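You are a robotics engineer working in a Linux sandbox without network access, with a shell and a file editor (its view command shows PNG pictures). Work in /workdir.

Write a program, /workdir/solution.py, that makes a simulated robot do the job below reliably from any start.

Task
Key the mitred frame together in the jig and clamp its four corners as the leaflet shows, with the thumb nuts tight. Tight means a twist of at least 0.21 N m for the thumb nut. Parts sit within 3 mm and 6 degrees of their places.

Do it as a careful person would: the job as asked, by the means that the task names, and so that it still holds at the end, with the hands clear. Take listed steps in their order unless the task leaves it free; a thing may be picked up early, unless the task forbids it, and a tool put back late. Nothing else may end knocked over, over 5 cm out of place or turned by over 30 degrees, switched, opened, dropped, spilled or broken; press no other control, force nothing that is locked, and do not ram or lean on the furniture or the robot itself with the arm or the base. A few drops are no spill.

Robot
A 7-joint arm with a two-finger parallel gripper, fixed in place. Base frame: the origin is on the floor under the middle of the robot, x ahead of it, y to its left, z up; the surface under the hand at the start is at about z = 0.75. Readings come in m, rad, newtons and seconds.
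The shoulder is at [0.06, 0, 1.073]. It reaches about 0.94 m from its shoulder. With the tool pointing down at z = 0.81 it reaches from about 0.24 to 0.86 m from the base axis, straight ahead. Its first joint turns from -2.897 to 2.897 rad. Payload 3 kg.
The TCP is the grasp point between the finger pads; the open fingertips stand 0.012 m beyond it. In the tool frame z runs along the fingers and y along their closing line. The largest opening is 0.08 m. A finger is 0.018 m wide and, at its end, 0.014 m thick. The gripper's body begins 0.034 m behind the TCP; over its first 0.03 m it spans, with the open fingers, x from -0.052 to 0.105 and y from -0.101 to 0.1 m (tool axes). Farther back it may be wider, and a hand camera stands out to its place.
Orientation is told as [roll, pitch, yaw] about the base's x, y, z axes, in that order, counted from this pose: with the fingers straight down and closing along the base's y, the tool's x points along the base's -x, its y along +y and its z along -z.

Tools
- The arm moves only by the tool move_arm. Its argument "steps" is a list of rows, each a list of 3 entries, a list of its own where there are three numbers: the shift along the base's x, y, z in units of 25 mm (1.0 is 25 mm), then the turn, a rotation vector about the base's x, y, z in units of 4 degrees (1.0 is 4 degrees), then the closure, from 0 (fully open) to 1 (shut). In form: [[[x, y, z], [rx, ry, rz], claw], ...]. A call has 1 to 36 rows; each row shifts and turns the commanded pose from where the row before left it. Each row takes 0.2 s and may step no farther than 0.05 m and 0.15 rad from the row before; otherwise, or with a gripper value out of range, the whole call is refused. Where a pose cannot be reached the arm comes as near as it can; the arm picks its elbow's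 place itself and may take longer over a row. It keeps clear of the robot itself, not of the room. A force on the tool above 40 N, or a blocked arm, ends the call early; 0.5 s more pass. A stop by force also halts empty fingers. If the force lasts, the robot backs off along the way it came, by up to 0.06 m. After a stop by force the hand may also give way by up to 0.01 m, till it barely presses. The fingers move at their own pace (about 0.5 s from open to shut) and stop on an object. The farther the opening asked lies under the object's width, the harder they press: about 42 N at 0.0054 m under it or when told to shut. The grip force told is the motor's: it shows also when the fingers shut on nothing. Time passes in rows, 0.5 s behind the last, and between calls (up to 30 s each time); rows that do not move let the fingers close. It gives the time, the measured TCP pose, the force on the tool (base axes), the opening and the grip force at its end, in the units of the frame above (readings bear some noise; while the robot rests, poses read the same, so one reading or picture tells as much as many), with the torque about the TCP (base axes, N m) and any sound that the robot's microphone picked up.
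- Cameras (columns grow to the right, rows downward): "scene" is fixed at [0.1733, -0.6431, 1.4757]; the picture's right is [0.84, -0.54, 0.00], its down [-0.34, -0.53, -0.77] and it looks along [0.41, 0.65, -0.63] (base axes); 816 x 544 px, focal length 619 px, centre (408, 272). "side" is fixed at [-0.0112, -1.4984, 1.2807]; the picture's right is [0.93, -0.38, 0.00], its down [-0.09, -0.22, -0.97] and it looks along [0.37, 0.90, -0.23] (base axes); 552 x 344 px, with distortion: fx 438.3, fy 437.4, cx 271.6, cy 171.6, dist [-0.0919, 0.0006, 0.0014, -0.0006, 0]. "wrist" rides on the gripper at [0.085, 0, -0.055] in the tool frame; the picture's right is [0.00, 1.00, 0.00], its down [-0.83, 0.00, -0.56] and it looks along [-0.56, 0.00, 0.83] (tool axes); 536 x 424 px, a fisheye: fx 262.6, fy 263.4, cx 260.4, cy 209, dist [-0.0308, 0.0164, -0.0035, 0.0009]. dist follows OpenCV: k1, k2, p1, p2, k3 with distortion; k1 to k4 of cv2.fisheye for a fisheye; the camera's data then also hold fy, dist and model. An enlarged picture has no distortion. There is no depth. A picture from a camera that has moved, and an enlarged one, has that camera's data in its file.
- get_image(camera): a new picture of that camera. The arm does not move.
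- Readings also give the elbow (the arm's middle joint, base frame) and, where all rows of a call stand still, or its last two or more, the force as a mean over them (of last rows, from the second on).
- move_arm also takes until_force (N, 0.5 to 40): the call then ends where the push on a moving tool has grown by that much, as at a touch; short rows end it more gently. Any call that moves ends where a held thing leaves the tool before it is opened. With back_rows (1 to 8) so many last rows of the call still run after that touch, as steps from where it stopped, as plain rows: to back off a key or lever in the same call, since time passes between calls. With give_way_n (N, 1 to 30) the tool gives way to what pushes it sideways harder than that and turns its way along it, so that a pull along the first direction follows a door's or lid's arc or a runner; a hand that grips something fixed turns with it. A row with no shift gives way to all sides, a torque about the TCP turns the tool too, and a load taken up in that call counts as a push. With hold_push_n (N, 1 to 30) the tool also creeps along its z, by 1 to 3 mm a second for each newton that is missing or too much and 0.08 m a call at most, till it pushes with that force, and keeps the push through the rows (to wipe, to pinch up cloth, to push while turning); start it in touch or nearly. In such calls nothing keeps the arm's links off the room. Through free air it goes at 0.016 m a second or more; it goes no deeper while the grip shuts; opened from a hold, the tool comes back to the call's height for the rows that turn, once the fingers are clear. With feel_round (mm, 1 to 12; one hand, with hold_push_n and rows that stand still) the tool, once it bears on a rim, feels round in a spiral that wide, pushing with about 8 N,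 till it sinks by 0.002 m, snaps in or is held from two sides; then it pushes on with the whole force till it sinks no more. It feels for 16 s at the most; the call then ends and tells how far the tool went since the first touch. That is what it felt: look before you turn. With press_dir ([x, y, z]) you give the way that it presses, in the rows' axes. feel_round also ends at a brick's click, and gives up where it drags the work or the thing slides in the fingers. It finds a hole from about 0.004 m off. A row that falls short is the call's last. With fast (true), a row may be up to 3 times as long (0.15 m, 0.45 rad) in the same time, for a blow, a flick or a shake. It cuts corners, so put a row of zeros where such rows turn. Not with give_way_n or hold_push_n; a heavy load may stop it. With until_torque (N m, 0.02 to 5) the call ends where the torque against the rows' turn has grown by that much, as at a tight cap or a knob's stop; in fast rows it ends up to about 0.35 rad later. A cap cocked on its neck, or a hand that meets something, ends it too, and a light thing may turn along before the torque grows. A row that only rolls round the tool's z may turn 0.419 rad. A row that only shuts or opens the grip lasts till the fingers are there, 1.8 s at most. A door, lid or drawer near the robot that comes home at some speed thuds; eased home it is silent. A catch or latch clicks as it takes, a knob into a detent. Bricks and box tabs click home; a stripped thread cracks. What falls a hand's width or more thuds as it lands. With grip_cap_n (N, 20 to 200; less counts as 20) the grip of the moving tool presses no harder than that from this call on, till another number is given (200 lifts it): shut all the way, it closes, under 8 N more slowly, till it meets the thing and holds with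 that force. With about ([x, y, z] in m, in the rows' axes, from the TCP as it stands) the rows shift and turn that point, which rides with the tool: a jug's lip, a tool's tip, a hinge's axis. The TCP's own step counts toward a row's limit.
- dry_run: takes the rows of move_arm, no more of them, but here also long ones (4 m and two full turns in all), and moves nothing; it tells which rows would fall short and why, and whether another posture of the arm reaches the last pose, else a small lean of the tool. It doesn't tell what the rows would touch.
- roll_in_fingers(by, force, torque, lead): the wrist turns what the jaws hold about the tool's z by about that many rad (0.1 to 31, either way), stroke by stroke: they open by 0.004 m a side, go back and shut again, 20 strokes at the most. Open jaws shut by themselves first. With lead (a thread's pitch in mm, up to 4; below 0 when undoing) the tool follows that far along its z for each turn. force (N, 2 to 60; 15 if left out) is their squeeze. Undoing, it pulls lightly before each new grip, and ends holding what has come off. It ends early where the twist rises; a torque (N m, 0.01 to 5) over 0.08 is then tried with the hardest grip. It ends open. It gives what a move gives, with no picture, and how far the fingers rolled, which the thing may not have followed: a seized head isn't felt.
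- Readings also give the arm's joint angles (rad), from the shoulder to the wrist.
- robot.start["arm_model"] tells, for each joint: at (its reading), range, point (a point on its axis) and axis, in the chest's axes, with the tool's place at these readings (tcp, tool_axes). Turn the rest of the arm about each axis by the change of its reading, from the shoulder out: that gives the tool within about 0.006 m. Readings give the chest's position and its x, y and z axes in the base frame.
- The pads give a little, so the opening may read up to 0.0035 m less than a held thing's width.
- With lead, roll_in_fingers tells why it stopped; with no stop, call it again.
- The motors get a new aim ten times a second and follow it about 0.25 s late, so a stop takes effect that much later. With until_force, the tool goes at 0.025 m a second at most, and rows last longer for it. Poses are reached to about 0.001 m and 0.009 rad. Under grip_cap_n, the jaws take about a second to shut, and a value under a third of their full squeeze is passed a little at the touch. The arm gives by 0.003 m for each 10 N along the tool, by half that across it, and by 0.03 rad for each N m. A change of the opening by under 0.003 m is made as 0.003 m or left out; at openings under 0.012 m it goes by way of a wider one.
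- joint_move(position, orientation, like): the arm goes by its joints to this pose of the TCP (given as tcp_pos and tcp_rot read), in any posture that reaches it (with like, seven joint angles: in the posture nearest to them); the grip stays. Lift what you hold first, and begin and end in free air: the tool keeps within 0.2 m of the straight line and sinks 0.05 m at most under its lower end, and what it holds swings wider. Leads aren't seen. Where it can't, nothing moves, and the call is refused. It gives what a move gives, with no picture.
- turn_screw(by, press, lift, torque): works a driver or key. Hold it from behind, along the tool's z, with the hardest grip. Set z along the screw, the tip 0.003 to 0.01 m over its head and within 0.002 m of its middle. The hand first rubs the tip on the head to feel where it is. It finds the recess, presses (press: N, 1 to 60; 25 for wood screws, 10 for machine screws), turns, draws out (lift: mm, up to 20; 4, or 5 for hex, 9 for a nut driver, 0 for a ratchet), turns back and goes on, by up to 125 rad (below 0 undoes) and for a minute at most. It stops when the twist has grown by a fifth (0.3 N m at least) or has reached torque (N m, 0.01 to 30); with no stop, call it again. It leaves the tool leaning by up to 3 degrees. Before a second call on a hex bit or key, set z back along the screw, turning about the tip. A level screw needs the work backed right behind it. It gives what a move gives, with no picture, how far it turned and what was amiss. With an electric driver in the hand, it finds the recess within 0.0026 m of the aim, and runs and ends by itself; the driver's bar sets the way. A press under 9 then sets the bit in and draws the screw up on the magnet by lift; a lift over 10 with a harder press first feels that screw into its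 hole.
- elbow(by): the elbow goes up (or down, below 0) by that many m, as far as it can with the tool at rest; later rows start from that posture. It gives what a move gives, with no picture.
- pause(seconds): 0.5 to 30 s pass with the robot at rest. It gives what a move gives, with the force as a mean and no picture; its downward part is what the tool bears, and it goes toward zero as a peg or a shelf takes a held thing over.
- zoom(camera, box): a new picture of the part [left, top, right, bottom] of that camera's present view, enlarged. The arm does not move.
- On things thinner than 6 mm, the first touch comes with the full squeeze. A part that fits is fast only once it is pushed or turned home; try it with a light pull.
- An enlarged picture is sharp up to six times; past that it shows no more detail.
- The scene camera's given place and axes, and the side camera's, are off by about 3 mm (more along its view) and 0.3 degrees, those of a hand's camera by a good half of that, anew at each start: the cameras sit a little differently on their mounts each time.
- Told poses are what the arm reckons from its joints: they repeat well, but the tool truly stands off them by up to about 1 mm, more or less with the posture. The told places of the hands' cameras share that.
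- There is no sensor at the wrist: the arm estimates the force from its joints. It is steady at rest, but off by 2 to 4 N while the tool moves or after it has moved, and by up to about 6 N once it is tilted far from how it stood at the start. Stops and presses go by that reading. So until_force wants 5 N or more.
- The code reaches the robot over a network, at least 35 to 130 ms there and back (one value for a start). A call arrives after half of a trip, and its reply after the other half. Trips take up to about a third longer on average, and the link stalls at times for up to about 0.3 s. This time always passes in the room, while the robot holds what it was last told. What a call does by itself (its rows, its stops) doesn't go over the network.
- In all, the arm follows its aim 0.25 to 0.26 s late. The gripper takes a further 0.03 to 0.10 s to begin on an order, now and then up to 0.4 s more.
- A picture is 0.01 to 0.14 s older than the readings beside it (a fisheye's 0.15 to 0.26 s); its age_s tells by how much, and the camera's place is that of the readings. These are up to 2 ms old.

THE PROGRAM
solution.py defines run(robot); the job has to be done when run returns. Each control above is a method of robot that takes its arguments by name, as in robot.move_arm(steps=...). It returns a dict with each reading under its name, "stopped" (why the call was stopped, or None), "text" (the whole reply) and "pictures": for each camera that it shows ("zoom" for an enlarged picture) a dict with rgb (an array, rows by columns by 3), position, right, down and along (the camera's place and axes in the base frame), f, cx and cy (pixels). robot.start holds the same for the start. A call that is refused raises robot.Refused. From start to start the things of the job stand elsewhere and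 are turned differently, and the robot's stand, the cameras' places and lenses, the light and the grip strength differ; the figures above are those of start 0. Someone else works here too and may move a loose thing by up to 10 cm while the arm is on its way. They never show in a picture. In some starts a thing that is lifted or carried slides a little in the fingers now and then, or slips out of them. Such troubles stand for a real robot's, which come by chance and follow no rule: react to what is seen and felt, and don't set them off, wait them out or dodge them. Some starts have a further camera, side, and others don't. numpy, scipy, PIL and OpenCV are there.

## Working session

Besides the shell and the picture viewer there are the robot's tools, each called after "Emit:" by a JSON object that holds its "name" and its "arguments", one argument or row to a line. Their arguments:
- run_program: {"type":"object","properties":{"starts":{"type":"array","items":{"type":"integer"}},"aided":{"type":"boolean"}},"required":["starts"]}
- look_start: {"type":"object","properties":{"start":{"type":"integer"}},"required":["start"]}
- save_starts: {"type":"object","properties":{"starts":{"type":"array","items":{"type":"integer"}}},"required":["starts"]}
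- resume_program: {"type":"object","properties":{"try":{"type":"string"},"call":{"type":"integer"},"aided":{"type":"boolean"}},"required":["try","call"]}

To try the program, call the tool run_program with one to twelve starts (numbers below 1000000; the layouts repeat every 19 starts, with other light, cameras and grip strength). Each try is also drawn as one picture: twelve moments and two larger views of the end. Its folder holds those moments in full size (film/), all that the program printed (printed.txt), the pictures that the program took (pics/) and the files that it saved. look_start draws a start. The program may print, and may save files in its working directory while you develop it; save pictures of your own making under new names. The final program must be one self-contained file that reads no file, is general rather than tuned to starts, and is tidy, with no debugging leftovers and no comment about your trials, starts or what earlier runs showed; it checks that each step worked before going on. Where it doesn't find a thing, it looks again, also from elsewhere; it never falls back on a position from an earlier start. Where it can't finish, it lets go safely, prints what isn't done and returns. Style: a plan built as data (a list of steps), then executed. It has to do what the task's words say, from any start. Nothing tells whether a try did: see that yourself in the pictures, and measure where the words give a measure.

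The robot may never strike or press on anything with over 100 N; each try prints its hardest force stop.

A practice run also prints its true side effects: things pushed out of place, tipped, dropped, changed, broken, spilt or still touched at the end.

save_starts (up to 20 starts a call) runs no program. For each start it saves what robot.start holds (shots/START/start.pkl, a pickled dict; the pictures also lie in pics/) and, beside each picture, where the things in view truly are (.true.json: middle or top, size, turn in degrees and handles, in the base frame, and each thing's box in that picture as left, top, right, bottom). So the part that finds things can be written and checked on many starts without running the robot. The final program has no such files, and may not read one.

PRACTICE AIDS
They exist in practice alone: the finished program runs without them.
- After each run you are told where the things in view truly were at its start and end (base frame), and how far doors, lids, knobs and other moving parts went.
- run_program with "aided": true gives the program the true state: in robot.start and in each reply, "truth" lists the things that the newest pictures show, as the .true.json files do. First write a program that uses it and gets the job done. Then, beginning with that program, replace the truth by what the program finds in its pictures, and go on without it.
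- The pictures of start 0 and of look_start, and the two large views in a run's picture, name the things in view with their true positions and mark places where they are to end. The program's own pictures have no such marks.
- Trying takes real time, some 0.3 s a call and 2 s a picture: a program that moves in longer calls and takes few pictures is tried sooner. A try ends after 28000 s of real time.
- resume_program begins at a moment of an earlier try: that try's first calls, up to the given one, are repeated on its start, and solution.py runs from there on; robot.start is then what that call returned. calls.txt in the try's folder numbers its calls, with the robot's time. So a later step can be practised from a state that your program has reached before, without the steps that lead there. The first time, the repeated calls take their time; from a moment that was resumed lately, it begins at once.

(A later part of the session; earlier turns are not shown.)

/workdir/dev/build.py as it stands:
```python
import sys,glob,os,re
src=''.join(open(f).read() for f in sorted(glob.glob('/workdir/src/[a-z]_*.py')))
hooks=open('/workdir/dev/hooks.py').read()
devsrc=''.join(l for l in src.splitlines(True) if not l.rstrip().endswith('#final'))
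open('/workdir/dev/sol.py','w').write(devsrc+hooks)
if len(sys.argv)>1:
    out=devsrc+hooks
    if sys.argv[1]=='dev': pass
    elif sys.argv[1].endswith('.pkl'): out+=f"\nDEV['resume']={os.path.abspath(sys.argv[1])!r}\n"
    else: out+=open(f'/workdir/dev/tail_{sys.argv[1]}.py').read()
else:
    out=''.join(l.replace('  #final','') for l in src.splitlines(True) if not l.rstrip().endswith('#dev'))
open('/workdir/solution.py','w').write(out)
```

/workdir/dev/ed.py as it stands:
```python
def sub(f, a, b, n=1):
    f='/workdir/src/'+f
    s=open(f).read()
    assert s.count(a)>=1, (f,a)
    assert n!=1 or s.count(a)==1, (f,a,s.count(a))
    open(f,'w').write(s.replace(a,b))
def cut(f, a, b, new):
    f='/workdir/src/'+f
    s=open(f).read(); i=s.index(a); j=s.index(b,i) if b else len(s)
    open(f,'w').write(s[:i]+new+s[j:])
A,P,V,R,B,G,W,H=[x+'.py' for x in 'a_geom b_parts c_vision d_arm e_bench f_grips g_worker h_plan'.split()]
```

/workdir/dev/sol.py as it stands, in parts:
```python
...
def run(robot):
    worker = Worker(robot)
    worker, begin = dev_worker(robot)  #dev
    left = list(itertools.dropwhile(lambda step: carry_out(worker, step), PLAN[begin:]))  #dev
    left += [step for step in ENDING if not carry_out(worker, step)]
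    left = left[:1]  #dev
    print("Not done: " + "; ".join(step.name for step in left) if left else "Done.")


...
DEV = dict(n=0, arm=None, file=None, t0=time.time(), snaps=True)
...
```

Emit:
{"name": "run_program", "arguments": {
  "starts": [41,45,52,56]
}}

```text
start 41: the program ran to its end; ended at 1305 s after 872 calls; force stops 0; side effects: none; picture: runs/032_start41/film.png
truly, at the start (base frame, m): long mitred moulding middle [0.625, 0.273, 0.759], turned -175.0 degrees; short mitred moulding middle [0.727, 0.43, 0.759], turned -6.0 degrees; long mitred moulding middle [0.638, 0.34, 0.759], turned 0.0 degrees; short mitred moulding middle [0.569, 0.563, 0.759], turned 66.0 degrees; butterfly key middle [0.714, -0.229, 0.764], turned 1.0 degrees; corner hold-down middle [0.553, -0.18, 0.765], turned 65.0 degrees; butterfly key middle [0.829, -0.221, 0.764], turned 136.0 degrees; corner hold-down middle [0.557, -0.392, 0.765], turned 44.0 degrees; butterfly key middle [0.75, -0.381, 0.764], turned 11.0 degrees; corner hold-down middle [0.43, -0.218, 0.765], turned 103.0 degrees; butterfly key middle [0.702, -0.306, 0.764], turned -124.0 degrees; corner hold-down middle [0.846, -0.411, 0.765], turned -72.0 degrees; thumb nut middle [0.532, -0.272, 0.759], turned 58.0 degrees; thumb nut middle [0.656, -0.365, 0.759], turned -91.0 degrees; thumb nut middle [0.705, -0.18, 0.759], turned 10.0 degrees; thumb nut middle [0.887, -0.277, 0.759], turned 115.0 degrees
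truly, at the end (base frame, m): long mitred moulding middle [0.737, 0.05, 0.777], turned 90.0 degrees; short mitred moulding middle [0.665, -0.052, 0.777], turned 0.0 degrees; long mitred moulding middle [0.593, 0.05, 0.777], turned -90.0 degrees; short mitred moulding middle [0.665, 0.151, 0.777], turned 180.0 degrees; butterfly key middle [0.738, -0.052, 0.782], turned 46.0 degrees; corner hold-down middle [0.566, 0.179, 0.783], turned -45.0 degrees; butterfly key middle [0.593, 0.152, 0.782], turned 45.0 degrees; corner hold-down middle [0.764, -0.08, 0.783], turned 135.0 degrees; butterfly key middle [0.593, -0.052, 0.782], turned -44.0 degrees; corner hold-down middle [0.765, 0.179, 0.783], turned -134.0 degrees; butterfly key middle [0.737, 0.152, 0.782], turned -45.0 degrees; corner hold-down middle [0.566, -0.079, 0.783], turned 45.0 degrees; thumb nut middle [0.771, -0.086, 0.814], turned 48.0 degrees; thumb nut middle [0.559, 0.186, 0.814], turned -105.0 degrees; thumb nut middle [0.771, 0.186, 0.814], turned -50.0 degrees; thumb nut middle [0.559, -0.086, 0.814], turned -14.0 degrees
fit the near long moulding: the long moulding slipped out of the fingers
fit the far right butterfly key: the butterfly key is not where it was
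fit the near left butterfly key: the butterfly key slipped out of the fingers
fit the near right butterfly key: the butterfly key slipped out of the fingers
fit the near left hold-down: the hold-down slipped out of the fingers
fit the near right hold-down: the hold-down slipped out of the fingers
screw on the far left thumb nut: the thumb nut slipped out of the fingers
screw on the near left thumb nut: the thumb nut slipped out of the fingers
Done.

start 45: the program ran to its end; ended at 2058 s after 1282 calls; force stops 0; side effects: none; picture: runs/032_start45/film.png
truly, at the start (base frame, m): long mitred moulding middle [0.727, 0.28, 0.759], turned 177.0 degrees; short mitred moulding middle [0.723, 0.418, 0.759], turned -2.0 degrees; long mitred moulding middle [0.741, 0.352, 0.759], turned -3.0 degrees; short mitred moulding middle [0.715, 0.565, 0.759], turned -98.0 degrees; butterfly key middle [0.617, -0.383, 0.764], turned 121.0 degrees; corner hold-down middle [0.382, -0.213, 0.765], turned -152.0 degrees; butterfly key middle [0.689, -0.288, 0.764], turned 170.0 degrees; corner hold-down middle [0.456, -0.317, 0.765], turned 147.0 degrees; butterfly key middle [0.715, -0.241, 0.764], turned 83.0 degrees; corner hold-down middle [0.631, -0.215, 0.765], turned -154.0 degrees; butterfly key middle [0.757, -0.349, 0.764], turned -164.0 degrees; corner hold-down middle [0.788, -0.243, 0.765], turned -15.0 degrees; thumb nut middle [0.497, -0.112, 0.759], turned 67.0 degrees; thumb nut middle [0.875, -0.174, 0.759], turned -25.0 degrees; thumb nut middle [0.84, -0.363, 0.759], turned -18.0 degrees; thumb nut middle [0.529, -0.178, 0.759], turned 100.0 degrees
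truly, at the end (base frame, m): long mitred moulding middle [0.643, 0.05, 0.777], turned -90.0 degrees; short mitred moulding middle [0.715, 0.152, 0.777], turned -180.0 degrees; long mitred moulding middle [0.787, 0.05, 0.777], turned 90.0 degrees; short mitred moulding middle [0.715, -0.052, 0.777], turned 0.0 degrees; butterfly key middle [0.643, 0.151, 0.782], turned 45.0 degrees; corner hold-down middle [0.815, -0.079, 0.783], turned 135.0 degrees; butterfly key middle [0.643, -0.052, 0.782], turned -45.0 degrees; corner hold-down middle [0.814, 0.179, 0.783], turned -135.0 degrees; butterfly key middle [0.787, 0.152, 0.782], turned 135.0 degrees; corner hold-down middle [0.616, 0.179, 0.783], turned -44.0 degrees; butterfly key middle [0.787, -0.052, 0.782], turned -135.0 degrees; corner hold-down middle [0.617, -0.079, 0.783], turned 45.0 degrees; thumb nut middle [0.821, -0.086, 0.814], turned 49.0 degrees; thumb nut middle [0.609, -0.086, 0.814], turned 167.0 degrees; thumb nut middle [0.609, 0.186, 0.814], turned -106.0 degrees; thumb nut middle [0.821, 0.186, 0.814], turned 9.0 degrees
fit the near long moulding: the long moulding slipped out of the fingers
fit the near long moulding: the long moulding is not where it was
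fit the left short moulding: the short moulding slipped out of the fingers
fit the right short moulding: the short moulding slipped out of the fingers
fit the far left butterfly key: the butterfly key slipped out of the fingers
fit the near left butterfly key: the butterfly key slipped out of the fingers
fit the near right butterfly key: the butterfly key slipped out of the fingers
fit the far left hold-down: the hold-down slipped out of the fingers
fit the far right hold-down: the hold-down slipped out of the fingers
fit the near right hold-down: the hold-down slipped out of the fingers
screw on the far left thumb nut: the thumb nut slipped out of the fingers
screw on the far right thumb nut: the thumb nut slipped out of the fingers
screw on the near left thumb nut: the thumb nut slipped out of the fingers
screw on the near right thumb nut: the thumb nut slipped out of the fingers
Done.

start 52: the program ran to its end; ended at 1512 s after 957 calls; force stops 0; side effects: none; picture: runs/032_start52/film.png
truly, at the start (base frame, m): long mitred moulding middle [0.648, 0.22, 0.759], turned -176.0 degrees; short mitred moulding middle [0.628, 0.382, 0.759], turned -3.0 degrees; long mitred moulding middle [0.685, 0.297, 0.759], turned -6.0 degrees; short mitred moulding middle [0.567, 0.52, 0.759], turned -66.0 degrees; butterfly key middle [0.626, -0.217, 0.764], turned -122.0 degrees; corner hold-down middle [0.521, -0.256, 0.765], turned 172.0 degrees; butterfly key middle [0.703, -0.204, 0.764], turned 156.0 degrees; corner hold-down middle [0.791, -0.322, 0.765], turned 122.0 degrees; butterfly key middle [0.533, -0.36, 0.764], turned 151.0 degrees; corner hold-down middle [0.53, -0.423, 0.765], turned -23.0 degrees; butterfly key middle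 [0.732, -0.358, 0.764], turned 98.0 degrees; corner hold-down middle [0.856, -0.398, 0.765], turned 7.0 degrees; thumb nut middle [0.458, -0.087, 0.759], turned 92.0 degrees; thumb nut middle [0.326, -0.129, 0.759], turned -30.0 degrees; thumb nut middle [0.76, -0.233, 0.759], turned 106.0 degrees; thumb nut middle [0.603, -0.529, 0.759], turned -100.0 degrees
truly, at the end (base frame, m): long mitred moulding middle [0.593, 0.0, 0.777], turned -90.0 degrees; short mitred moulding middle [0.665, -0.102, 0.777], turned 0.0 degrees; long mitred moulding middle [0.737, 0.0, 0.777], turned 90.0 degrees; short mitred moulding middle [0.665, 0.102, 0.777], turned -180.0 degrees; butterfly key middle [0.737, -0.101, 0.782], turned -135.0 degrees; corner hold-down middle [0.765, 0.129, 0.783], turned -135.0 degrees; butterfly key middle [0.593, 0.102, 0.782], turned 44.0 degrees; corner hold-down middle [0.565, 0.129, 0.783], turned -45.0 degrees; butterfly key middle [0.593, -0.102, 0.782], turned 135.0 degrees; corner hold-down middle [0.765, -0.129, 0.783], turned 135.0 degrees; butterfly key middle [0.737, 0.102, 0.782], turned 135.0 degrees; corner hold-down middle [0.566, -0.129, 0.783], turned 46.0 degrees; thumb nut middle [0.771, -0.136, 0.814], turned 34.0 degrees; thumb nut middle [0.559, 0.136, 0.814], turned -50.0 degrees; thumb nut middle [0.771, 0.136, 0.814], turned -4.0 degrees; thumb nut middle [0.559, -0.136, 0.814], turned -80.0 degrees
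fit the far long moulding: the long moulding slipped out of the fingers
fit the near long moulding: the long moulding slipped out of the fingers
fit the far right butterfly key: the butterfly key slipped out of the fingers
fit the near left butterfly key: the butterfly key slipped out of the fingers
fit the near right butterfly key: the butterfly key slipped out of the fingers
fit the near right hold-down: the hold-down slipped out of the fingers
screw on the far right thumb nut: the thumb nut slipped out of the fingers
screw on the near left thumb nut: the thumb nut slipped out of the fingers
screw on the near right thumb nut: the thumb nut slipped out of the fingers
Done.

start 56: the program ran to its end; ended at 1125 s after 721 calls; force stops 0; side effects: none; picture: runs/032_start56/film.png
truly, at the start (base frame, m): long mitred moulding middle [0.706, 0.37, 0.759], turned 174.0 degrees; short mitred moulding middle [0.683, 0.523, 0.759], turned -4.0 degrees; long mitred moulding middle [0.676, 0.444, 0.759], turned 3.0 degrees; short mitred moulding middle [0.583, 0.673, 0.759], turned -70.0 degrees; butterfly key middle [0.443, -0.089, 0.764], turned 21.0 degrees; corner hold-down middle [0.424, 0.074, 0.765], turned 3.0 degrees; butterfly key middle [0.842, 0.044, 0.764], turned -60.0 degrees; corner hold-down middle [0.74, -0.265, 0.765], turned 74.0 degrees; butterfly key middle [0.667, -0.043, 0.764], turned 161.0 degrees; corner hold-down middle [0.93, -0.182, 0.765], turned 148.0 degrees; butterfly key middle [0.527, -0.059, 0.764], turned -145.0 degrees; corner hold-down middle [0.715, -0.141, 0.765], turned 113.0 degrees; thumb nut middle [0.647, -0.181, 0.759], turned -74.0 degrees; thumb nut middle [0.831, -0.062, 0.759], turned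 -8.0 degrees; thumb nut middle [0.797, -0.19, 0.759], turned 91.0 degrees; thumb nut middle [0.467, -0.158, 0.759], turned -92.0 degrees
truly, at the end (base frame, m): long mitred moulding middle [0.737, 0.15, 0.777], turned 90.0 degrees; short mitred moulding middle [0.665, 0.252, 0.777], turned 180.0 degrees; long mitred moulding middle [0.593, 0.15, 0.777], turned -90.0 degrees; short mitred moulding middle [0.665, 0.048, 0.777], turned 0.0 degrees; butterfly key middle [0.737, 0.252, 0.782], turned 135.0 degrees; corner hold-down middle [0.566, 0.279, 0.783], turned -45.0 degrees; butterfly key middle [0.592, 0.252, 0.782], turned -134.0 degrees; corner hold-down middle [0.764, 0.021, 0.783], turned 135.0 degrees; butterfly key middle [0.593, 0.048, 0.782], turned 136.0 degrees; corner hold-down middle [0.566, 0.02, 0.783], turned 45.0 degrees; butterfly key middle [0.737, 0.048, 0.782], turned -134.0 degrees; corner hold-down middle [0.763, 0.279, 0.783], turned -135.0 degrees; thumb nut middle [0.771, 0.014, 0.814], turned -124.0 degrees; thumb nut middle [0.559, 0.286, 0.814], turned -35.0 degrees; thumb nut middle [0.771, 0.286, 0.814], turned -43.0 degrees; thumb nut middle [0.559, 0.014, 0.814], turned -123.0 degrees
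fit the near long moulding: the long moulding is not where it was
fit the far left butterfly key: the butterfly key slipped out of the fingers
fit the far left hold-down: the hold-down slipped out of the fingers
fit the near right hold-down: the hold-down slipped out of the fingers
screw on the far left thumb nut: the thumb nut slipped out of the fingers
screw on the far right thumb nut: the thumb nut slipped out of the fingers
screw on the near left thumb nut: the thumb nut slipped out of the fingers
Done.
```

```bash
cd /workdir; python3 - <<'E'
import sys; sys.path.insert(0,'/workdir/dev')
from ed import *
sub(H,"PLAN[begin:]))  #dev","PLAN[begin:DEV.get('last')]))  #dev")
E
echo '{"drop_p":{"long moulding":0.5,"short moulding":1.0},"skip_run":true,"limit":2000,"on_jig":1.0,"lean_p":0.3,"last":6}' > dev/conf.json; python3 dev/build.py drops
```

```text
(no output)
```

Emit:
{"name": "run_program", "arguments": {
  "starts": [60,61,62,63,64,65]
}}

```text
start 60: the program ran to its end; ended at 2003 s after 810 calls; force stops 0; side effects: mf key1 is still touched; picture: runs/033_start60/film.png
truly, at the start (base frame, m): long mitred moulding middle [0.625, 0.273, 0.759], turned -175.0 degrees; short mitred moulding middle [0.727, 0.43, 0.759], turned -6.0 degrees; long mitred moulding middle [0.638, 0.34, 0.759], turned 0.0 degrees; short mitred moulding middle [0.569, 0.563, 0.759], turned 66.0 degrees; butterfly key middle [0.714, -0.229, 0.764], turned 1.0 degrees; corner hold-down middle [0.553, -0.18, 0.765], turned 65.0 degrees; butterfly key middle [0.829, -0.221, 0.764], turned 136.0 degrees; corner hold-down middle [0.557, -0.392, 0.765], turned 44.0 degrees; butterfly key middle [0.75, -0.381, 0.764], turned 11.0 degrees; corner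 hold-down middle [0.43, -0.218, 0.765], turned 103.0 degrees; butterfly key middle [0.702, -0.306, 0.764], turned -124.0 degrees; corner hold-down middle [0.846, -0.411, 0.765], turned -72.0 degrees; thumb nut middle [0.532, -0.272, 0.759], turned 58.0 degrees; thumb nut middle [0.656, -0.365, 0.759], turned -91.0 degrees; thumb nut middle [0.705, -0.18, 0.759], turned 10.0 degrees; thumb nut middle [0.887, -0.277, 0.759], turned 115.0 degrees
truly, at the end (base frame, m): long mitred moulding middle [0.844, -0.073, 0.759], turned 88.0 degrees; short mitred moulding middle [0.727, 0.43, 0.759], turned -6.0 degrees; long mitred moulding middle [0.737, 0.049, 0.777], turned 90.0 degrees; short mitred moulding middle [0.569, 0.563, 0.759], turned 66.0 degrees; butterfly key middle [0.714, -0.229, 0.764], turned 1.0 degrees; corner hold-down middle [0.553, -0.18, 0.765], turned 65.0 degrees; butterfly key middle [0.641, -0.25, 0.799], turned 160.0 degrees; corner hold-down middle [0.557, -0.392, 0.765], turned 44.0 degrees; butterfly key middle [0.75, -0.381, 0.764], turned 11.0 degrees; corner hold-down middle [0.43, -0.218, 0.765], turned 103.0 degrees; butterfly key middle [0.702, -0.306, 0.764], turned -124.0 degrees; corner hold-down middle [0.846, -0.411, 0.765], turned -72.0 degrees; thumb nut middle [0.532, -0.272, 0.759], turned 58.0 degrees; thumb nut middle [0.656, -0.365, 0.759], turned -91.0 degrees; thumb nut middle [0.705, -0.18, 0.759], turned 10.0 degrees; thumb nut middle [0.887, -0.277, 0.759], turned 115.0 degrees
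fit the far long moulding: the long moulding slipped out of the fingers
fit the far long moulding: the long moulding is not where it was
 177.6 short [0.7293,0.028,0.8416] [0.7359,0.0322,0.8472] ((1.6059879999480022), array([ 0.00613704, -0.00378637,  0.        ])) 0.131 [-0.23,0.69,0.3,1.71,-0.27,0.79,-1.42] None
fit the far long moulding: the arm fell short of its goal
fit the near long moulding: no long moulding can be gripped
fit the near long moulding: no long moulding can be gripped
fit the near long moulding: no long moulding can be gripped
fit the near long moulding: no long moulding can be gripped
fit the near long moulding: no long moulding can be gripped
fit the near long moulding: no long moulding can be gripped
fit the near long moulding: no long moulding can be gripped
fit the near long moulding: dev time limit
fit the near long moulding: dev time limit
fit the near long moulding: dev time limit
put down what is held: dev time limit
put down what is held: dev time limit
put down what is held: dev time limit
move clear: dev time limit
move clear: dev time limit
move clear: dev time limit
Not done: fit the near long moulding

start 61: the program ran to its end; ended at 468 s after 320 calls; force stops 0; side effects: none; picture: runs/033_start61/film.png
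truly, at the start (base frame, m): long mitred moulding middle [0.537, 0.259, 0.759], turned 180.0 degrees; short mitred moulding middle [0.665, 0.41, 0.759], turned 0.0 degrees; long mitred moulding middle [0.603, 0.345, 0.759], turned 5.0 degrees; short mitred moulding middle [0.61, 0.549, 0.759], turned 67.0 degrees; butterfly key middle [0.652, -0.307, 0.764], turned -126.0 degrees; corner hold-down middle [0.763, -0.44, 0.765], turned -24.0 degrees; butterfly key middle [0.626, -0.379, 0.764], turned -13.0 degrees; corner hold-down middle [0.556, -0.235, 0.765], turned -134.0 degrees; butterfly key middle [0.87, -0.234, 0.764], turned 7.0 degrees; corner hold-down middle [0.433, 0.031, 0.765], turned 87.0 degrees; butterfly key middle [0.785, -0.248, 0.764], turned 164.0 degrees; corner hold-down middle [0.329, -0.212, 0.765], turned 38.0 degrees; thumb nut middle [0.466, -0.145, 0.759], turned -37.0 degrees; thumb nut middle [0.685, -0.19, 0.759], turned 86.0 degrees; thumb nut middle [0.563, -0.319, 0.759], turned 175.0 degrees; thumb nut middle [0.447, -0.248, 0.759], turned -173.0 degrees
truly, at the end (base frame, m): long mitred moulding middle [0.593, 0.051, 0.777], turned -90.0 degrees; short mitred moulding middle [0.666, 0.152, 0.777], turned -180.0 degrees; long mitred moulding middle [0.737, 0.05, 0.777], turned -90.0 degrees; short mitred moulding middle [0.665, -0.052, 0.777], turned 180.0 degrees; butterfly key middle [0.652, -0.307, 0.764], turned -126.0 degrees; corner hold-down middle [0.763, -0.44, 0.765], turned -24.0 degrees; butterfly key middle [0.626, -0.379, 0.764], turned -13.0 degrees; corner hold-down middle [0.556, -0.235, 0.765], turned -134.0 degrees; butterfly key middle [0.87, -0.234, 0.764], turned 7.0 degrees; corner hold-down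 middle [0.43, 0.037, 0.765], turned 89.0 degrees; butterfly key middle [0.785, -0.248, 0.764], turned 164.0 degrees; corner hold-down middle [0.329, -0.212, 0.765], turned 38.0 degrees; thumb nut middle [0.466, -0.145, 0.759], turned -37.0 degrees; thumb nut middle [0.685, -0.19, 0.759], turned 86.0 degrees; thumb nut middle [0.563, -0.319, 0.759], turned 175.0 degrees; thumb nut middle [0.447, -0.248, 0.759], turned -173.0 degrees
fit the far long moulding: the long moulding slipped out of the fingers
fit the left short moulding: the short moulding slipped out of the fingers
fit the right short moulding: the short moulding slipped out of the fingers
Done.

start 62: the program ran to its end; ended at 417 s after 260 calls; force stops 0; side effects: none; picture: runs/033_start62/film.png
truly, at the start (base frame, m): long mitred moulding middle [0.582, 0.221, 0.759], turned -2.0 degrees; short mitred moulding middle [0.698, 0.398, 0.759], turned -6.0 degrees; long mitred moulding middle [0.636, 0.285, 0.759], turned 2.0 degrees; short mitred moulding middle [0.699, 0.535, 0.759], turned 148.0 degrees; butterfly key middle [0.74, -0.223, 0.764], turned -146.0 degrees; corner hold-down middle [0.454, -0.339, 0.765], turned -164.0 degrees; butterfly key middle [0.697, -0.407, 0.764], turned 122.0 degrees; corner hold-down middle [0.48, -0.241, 0.765], turned -2.0 degrees; butterfly key middle [0.587, -0.233, 0.764], turned 132.0 degrees; corner hold-down middle [0.679, -0.353, 0.765], turned -1.0 degrees; butterfly key middle [0.524, -0.293, 0.764], turned 9.0 degrees; corner hold-down middle [0.865, -0.285, 0.765], turned -68.0 degrees; thumb nut middle [0.637, -0.241, 0.759], turned -63.0 degrees; thumb nut middle [0.465, -0.021, 0.759], turned 132.0 degrees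; thumb nut middle [0.751, -0.398, 0.759], turned -137.0 degrees; thumb nut middle [0.629, -0.408, 0.759], turned 175.0 degrees
truly, at the end (base frame, m): long mitred moulding middle [0.593, -0.001, 0.777], turned -90.0 degrees; short mitred moulding middle [0.666, 0.102, 0.777], turned 180.0 degrees; long mitred moulding middle [0.737, -0.001, 0.777], turned 90.0 degrees; short mitred moulding middle [0.665, -0.102, 0.777], turned 0.0 degrees; butterfly key middle [0.74, -0.223, 0.764], turned -146.0 degrees; corner hold-down middle [0.454, -0.339, 0.765], turned -164.0 degrees; butterfly key middle [0.697, -0.407, 0.764], turned 122.0 degrees; corner hold-down middle [0.48, -0.241, 0.765], turned -2.0 degrees; butterfly key middle [0.587, -0.233, 0.764], turned 132.0 degrees; corner hold-down middle [0.679, -0.353, 0.765], turned -1.0 degrees; butterfly key middle [0.524, -0.293, 0.764], turned 9.0 degrees; corner hold-down middle [0.865, -0.285, 0.765], turned -68.0 degrees; thumb nut middle [0.637, -0.241, 0.759], turned -63.0 degrees; thumb nut middle [0.465, -0.021, 0.759], turned 132.0 degrees; thumb nut middle [0.751, -0.398, 0.759], turned -137.0 degrees; thumb nut middle [0.629, -0.408, 0.759], turned 175.0 degrees
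fit the far long moulding: the long moulding is not where it was
fit the left short moulding: the short moulding slipped out of the fingers
fit the right short moulding: the short moulding slipped out of the fingers
Done.

start 63: the program ran to its end; ended at 656 s after 396 calls; force stops 0; side effects: none; picture: runs/033_start63/film.png
truly, at the start (base frame, m): long mitred moulding middle [0.719, 0.279, 0.759], turned -179.0 degrees; short mitred moulding middle [0.628, 0.572, 0.759], turned -3.0 degrees; long mitred moulding middle [0.578, 0.368, 0.759], turned -14.0 degrees; short mitred moulding middle [0.755, 0.493, 0.759], turned -2.0 degrees; butterfly key middle [0.662, -0.298, 0.764], turned 176.0 degrees; corner hold-down middle [0.592, -0.302, 0.765], turned -32.0 degrees; butterfly key middle [0.774, -0.162, 0.764], turned 18.0 degrees; corner hold-down middle [0.653, -0.407, 0.765], turned -121.0 degrees; butterfly key middle [0.665, -0.173, 0.764], turned -106.0 degrees; corner hold-down middle [0.73, -0.328, 0.765], turned -94.0 degrees; butterfly key middle [0.706, -0.175, 0.764], turned -17.0 degrees; corner hold-down middle [0.553, -0.201, 0.765], turned -163.0 degrees; thumb nut middle [0.403, -0.215, 0.759], turned -141.0 degrees; thumb nut middle [0.765, -0.43, 0.759], turned 50.0 degrees; thumb nut middle [0.43, -0.05, 0.759], turned -74.0 degrees; thumb nut middle [0.496, -0.294, 0.759], turned -153.0 degrees
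truly, at the end (base frame, m): long mitred moulding middle [0.593, 0.05, 0.777], turned -90.0 degrees; short mitred moulding middle [0.666, 0.152, 0.777], turned -180.0 degrees; long mitred moulding middle [0.738, 0.05, 0.777], turned 90.0 degrees; short mitred moulding middle [0.664, -0.053, 0.777], turned 0.0 degrees; butterfly key middle [0.662, -0.298, 0.764], turned 176.0 degrees; corner hold-down middle [0.592, -0.302, 0.765], turned -32.0 degrees; butterfly key middle [0.774, -0.162, 0.764], turned 18.0 degrees; corner hold-down middle [0.653, -0.407, 0.765], turned -121.0 degrees; butterfly key middle [0.665, -0.173, 0.764], turned -106.0 degrees; corner hold-down middle [0.73, -0.328, 0.765], turned -94.0 degrees; butterfly key middle [0.706, -0.175, 0.764], turned -17.0 degrees; corner hold-down middle [0.553, -0.201, 0.765], turned -163.0 degrees; thumb nut middle [0.403, -0.215, 0.759], turned -141.0 degrees; thumb nut middle [0.765, -0.43, 0.759], turned 50.0 degrees; thumb nut middle [0.43, -0.05, 0.759], turned -74.0 degrees; thumb nut middle [0.496, -0.294, 0.759], turned -153.0 degrees
fit the far long moulding: the long moulding slipped out of the fingers
fit the near long moulding: the long moulding slipped out of the fingers
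fit the left short moulding: the short moulding slipped out of the fingers
fit the right short moulding: the short moulding slipped out of the fingers
Done.

start 64: the program ran to its end; ended at 589 s after 354 calls; force stops 0; side effects: none; picture: runs/033_start64/film.png
truly, at the start (base frame, m): long mitred moulding middle [0.727, 0.28, 0.759], turned 177.0 degrees; short mitred moulding middle [0.723, 0.418, 0.759], turned -2.0 degrees; long mitred moulding middle [0.741, 0.352, 0.759], turned -3.0 degrees; short mitred moulding middle [0.715, 0.565, 0.759], turned -98.0 degrees; butterfly key middle [0.617, -0.383, 0.764], turned 121.0 degrees; corner hold-down middle [0.382, -0.213, 0.765], turned -152.0 degrees; butterfly key middle [0.689, -0.288, 0.764], turned 170.0 degrees; corner hold-down middle [0.456, -0.317, 0.765], turned 147.0 degrees; butterfly key middle [0.715, -0.241, 0.764], turned 83.0 degrees; corner hold-down middle [0.631, -0.215, 0.765], turned -154.0 degrees; butterfly key middle [0.757, -0.349, 0.764], turned -164.0 degrees; corner hold-down middle [0.788, -0.243, 0.765], turned -15.0 degrees; thumb nut middle [0.497, -0.112, 0.759], turned 67.0 degrees; thumb nut middle [0.875, -0.174, 0.759], turned -25.0 degrees; thumb nut middle [0.84, -0.363, 0.759], turned -18.0 degrees; thumb nut middle [0.529, -0.178, 0.759], turned 100.0 degrees
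truly, at the end (base frame, m): long mitred moulding middle [0.643, 0.049, 0.777], turned -90.0 degrees; short mitred moulding middle [0.715, 0.152, 0.777], turned -180.0 degrees; long mitred moulding middle [0.787, 0.05, 0.777], turned 90.0 degrees; short mitred moulding middle [0.715, -0.052, 0.777], turned 0.0 degrees; butterfly key middle [0.617, -0.383, 0.764], turned 121.0 degrees; corner hold-down middle [0.382, -0.213, 0.765], turned -152.0 degrees; butterfly key middle [0.689, -0.288, 0.764], turned 170.0 degrees; corner hold-down middle [0.456, -0.317, 0.765], turned 147.0 degrees; butterfly key middle [0.715, -0.241, 0.764], turned 83.0 degrees; corner hold-down middle [0.631, -0.215, 0.765], turned -154.0 degrees; butterfly key middle [0.757, -0.349, 0.764], turned -164.0 degrees; corner hold-down middle [0.788, -0.243, 0.765], turned -15.0 degrees; thumb nut middle [0.497, -0.112, 0.759], turned 67.0 degrees; thumb nut middle [0.875, -0.174, 0.759], turned -25.0 degrees; thumb nut middle [0.84, -0.363, 0.759], turned -18.0 degrees; thumb nut middle [0.529, -0.178, 0.759], turned 100.0 degrees
fit the near long moulding: the long moulding is not where it was
fit the near long moulding: the long moulding slipped out of the fingers
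fit the left short moulding: the short moulding slipped out of the fingers
fit the right short moulding: the short moulding slipped out of the fingers
Done.

start 65: the program ran to its end; ended at 557 s after 319 calls; force stops 0; side effects: none; picture: runs/033_start65/film.png
truly, at the start (base frame, m): long mitred moulding middle [0.645, 0.273, 0.759], turned -177.0 degrees; short mitred moulding middle [0.756, 0.405, 0.759], turned 0.0 degrees; long mitred moulding middle [0.707, 0.344, 0.759], turned -1.0 degrees; short mitred moulding middle [0.489, 0.452, 0.759], turned -147.0 degrees; butterfly key middle [0.712, -0.396, 0.764], turned 0.0 degrees; corner hold-down middle [0.508, -0.22, 0.765], turned 95.0 degrees; butterfly key middle [0.879, -0.293, 0.764], turned -71.0 degrees; corner hold-down middle [0.432, -0.074, 0.765], turned 140.0 degrees; butterfly key middle [0.91, -0.248, 0.764], turned -74.0 degrees; corner hold-down middle [0.403, -0.207, 0.765], turned 75.0 degrees; butterfly key middle [0.573, -0.194, 0.764], turned 170.0 degrees; corner hold-down middle [0.665, -0.305, 0.765], turned -20.0 degrees; thumb nut middle [0.579, -0.429, 0.759], turned 154.0 degrees; thumb nut middle [0.757, -0.265, 0.759], turned 154.0 degrees; thumb nut middle [0.709, -0.2, 0.759], turned 137.0 degrees; thumb nut middle [0.762, -0.367, 0.759], turned -119.0 degrees
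truly, at the end (base frame, m): long mitred moulding middle [0.593, 0.05, 0.777], turned -90.0 degrees; short mitred moulding middle [0.665, -0.052, 0.777], turned 0.0 degrees; long mitred moulding middle [0.737, 0.05, 0.777], turned 90.0 degrees; short mitred moulding middle [0.666, 0.152, 0.777], turned 180.0 degrees; butterfly key middle [0.712, -0.396, 0.764], turned 0.0 degrees; corner hold-down middle [0.508, -0.22, 0.765], turned 95.0 degrees; butterfly key middle [0.879, -0.293, 0.764], turned -71.0 degrees; corner hold-down middle [0.432, -0.074, 0.765], turned 140.0 degrees; butterfly key middle [0.91, -0.248, 0.764], turned -74.0 degrees; corner hold-down middle [0.403, -0.207, 0.765], turned 75.0 degrees; butterfly key middle [0.573, -0.194, 0.764], turned 170.0 degrees; corner hold-down middle [0.665, -0.305, 0.765], turned -20.0 degrees; thumb nut middle [0.579, -0.429, 0.759], turned 154.0 degrees; thumb nut middle [0.757, -0.265, 0.759], turned 154.0 degrees; thumb nut middle [0.709, -0.2, 0.759], turned 137.0 degrees; thumb nut middle [0.762, -0.367, 0.759], turned -119.0 degrees
fit the far long moulding: the long moulding is not where it was
fit the near long moulding: the long moulding cannot be gripped as it lies
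fit the near long moulding: the long moulding slipped out of the fingers
fit the left short moulding: the short moulding slipped out of the fingers
fit the right short moulding: the short moulding slipped out of the fingers
Done.
```

```bash
cd /workdir; dev/lg 033_start60 55 520 200 'still|option|patch' | head -90
```

```text
  61.5 pin long moulding 0.960 [1.32 -0.05 0.00|0.0 0.0 0.8]
  68.0 picked long moulding [0.624,0.273,0.759] up [0.,0.,1.] lean [0.,0.,0.] askew [0,0,0] reach 0.158 w 35.400 36.000 open 48.000 err [0.0067,0.5254,-0.5746] [0.0, 0.0, 1.0] 43.000
  77.1 DROPPED long moulding lean 0.000 jig axes [0.095,-0.1368,0.0741]
  77.1 SETBACK fit the far long moulding the long moulding slipped out of the fingers
  98.3   option long moulding 0.91 [-0.0008,-0.0022,1.] True
  98.3 make out long moulding 0.912 [0.8516,-0.01,0.76] up [-0.0008,-0.0022,1.]
  98.3 survey [2, 2, 4, 4, 4] missing 0 jig [0.6645,0.0506] leaflet (array([0.88214957, 0.07262127]), (-0.015102488779590122))
 106.9 gone long moulding [0.6383,0.3409,0.759] 0.050 2.581 0.158
 106.9 SETBACK fit the far long moulding the long moulding is not where it was
 130.8   option long moulding 0.83 [0.0081,-0.0119,0.9999] True
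 130.8 make out long moulding 0.832 [0.5643,0.3469,0.7598] up [0.0081,-0.0119,0.9999]
 130.8 survey [2, 2, 4, 4, 4] missing 0 jig [0.6645,0.0506] leaflet (array([0.88214957, 0.07262127]), (-0.015102488779590122))
 140.2 pin long moulding 0.897 [0.80 0.01 0.00|0.0 0.0 -2.0]
 146.6 picked long moulding [0.5651,0.3469,0.759] up [0.,0.,1.] lean [0.,0.,0.] askew [0,0,0] reach 0.198 w 35.400 36.000 open 48.000 err [-0.5618,0.2395,0.0075] [-1.1, -1.0, -0.6] 43.200
 151.4  held 0.90 long moulding [0.24 0.84 -0.14|1.2 2.0 -1.2] w 35.400
 151.4  sight jig 0.97 [0.07 0.57 0.28|0.1 -0.1 0.1]
 151.4   miss 1.169 [0.69,0.45,-44.86,7.68,4.37,2.83]
 153.1  held 0.88 long moulding [0.24 0.84 -0.12|1.0 0.9 -0.7] w 35.400
 153.1  sight jig 0.98 [-0.02 -0.03 -0.00|-0.0 -0.0 0.0]
 153.1   miss 1.045 [-0.55,-0.5,0.4,0.,0.,3.3]
 154.4  held 0.89 long moulding [0.26 0.85 -0.12|1.2 1.1 -0.8] w 35.400
 154.4  sight jig 0.99 [-0.02 -0.00 -0.00|-0.0 -0.0 0.0]
 154.4   miss 0.910 [0.16,0.42,-0.18,0.,0.,-5.72]
 155.7  held 0.88 long moulding [0.26 0.85 -0.13|1.2 0.8 -0.8] w 35.400
 155.7  sight jig 0.99 [-0.02 -0.00 -0.00|-0.0 -0.0 0.0]
 155.7   miss 0.878 [0.16,0.39,-0.19,0.,0.,-5.56]
 157.2  lowered far long moulding 3.991 [-0.6, -0.8, -1.1] True
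 174.8  felt far long moulding -0.909 02, 0.0002, 1.0]]
 177.6 short [0.7293,0.028,0.8416] [0.7359,0.0322,0.8472] ((1.6059879999480022), array([ 0.00613704, -0.00378637,  0.        ])) 0.131 [-0.23,0.69,0.3,1.71,-0.27,0.79,-1.42] None
 177.6 SETBACK fit the far long moulding the arm fell short of its goal
 177.6  check far long moulding jig 0.95 part 0.85 [-0.52 0.34 -0.00|-0.0 -0.0 4.2]
 177.6 checkpoint 114 fit the near long moulding real 149.489
 194.3 dragged long moulding [0.8516,-0.01,0.759] [-0.02,0.0346,0.] [-0.0178,0.0326,0.0001] [1.9, -3.2, 4.8]
 209.9   option long moulding 0.84 [0.0016,0.0151,0.9999] True
 209.9 make out long moulding 0.838 [0.8335,0.0218,0.7602] up [0.0016,0.0151,0.9999]
 232.8 dragged long moulding [0.8335,0.0218,0.759] [0.02,0.0346,0.] [0.0211,0.0323,-0.0007] [-2.1, -3.2, 5.5]
 248.4   option long moulding 0.80 [-0.0019,0.0096,1.] True
 248.4 make out long moulding 0.798 [0.8539,0.0547,0.7593] up [-0.0019,0.0096,1.]
 268.8 dragged long moulding [0.8539,0.0547,0.759] [-0.02,-0.0346,0.] [-0.0191,-0.0325,-0.0005] [1.2, 2.4, 4.7]
 284.7   option long moulding 0.86 [0.001,0.0177,0.9998] True
 284.7 make out long moulding 0.864 [0.8363,0.0213,0.7601] up [0.001,0.0177,0.9998]
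 306.9 dragged long moulding [0.8363,0.0213,0.759] [0.02,0.0346,0.] [0.0209,0.0339,-0.0002] [-1.2, -3.0, 4.0]
 322.5   option long moulding 0.79 [0.,0.0088,1.] True
 322.5 make out long moulding 0.792 [0.8568,0.054,0.76] up [0.,0.0088,1.]
 342.1 dragged long moulding [0.8568,0.054,0.759] [-0.02,-0.0346,0.] [-0.0187,-0.0334,-0.0001] [0.9, 2.6, 4.3]
 357.8   option long moulding 0.90 [-0.0002,0.0083,1.] True
 357.8 make out long moulding 0.903 [0.8385,0.0204,0.7597] up [-0.0002,0.0083,1.]
 380.2 dragged long moulding [0.8385,0.0204,0.759] [-0.,-0.04,0.] [-0.,-0.0395,-0.0004] [0.7, 3.1, 5.0]
 396.0   option long moulding 0.90 [0.0007,0.0083,1.] True
 396.0 make out long moulding 0.900 [0.8405,-0.0173,0.7602] up [0.0007,0.0083,1.]
 396.0 SETBACK fit the near long moulding no long moulding can be gripped
 417.4   option long moulding 0.89 [0.0011,-0.0086,1.] True
 417.4 make out long moulding 0.886 [0.8404,-0.0171,0.7601] up [0.0011,-0.0086,1.]
 439.4 dragged long moulding [0.8404,-0.0171,0.759] [0.,0.04,0.] [0.0008,0.04,-0.0002] [-0.8, -2.4, 6.2]
 455.0   option long moulding 0.91 [0.0012,0.0105,0.9999] True
 455.0 make out long moulding 0.907 [0.8413,0.0209,0.7602] up [0.0012,0.0105,0.9999]
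 477.5 dragged long moulding [0.8413,0.0209,0.759] [-0.,-0.04,0.] [-0.0003,-0.039,0.0001] [-0.3, 3.0, 4.8]
 493.3   option long moulding 0.91 [0.0004,0.0055,1.] True
 493.3 make out long moulding 0.906 [0.8427,-0.0168,0.7597] up [0.0004,0.0055,1.]
 516.3 dragged long moulding [0.8427,-0.0168,0.759] [0.,0.04,0.] [0.0001,0.0401,-0.0003] [-0.1, -3.4, 4.6]
```

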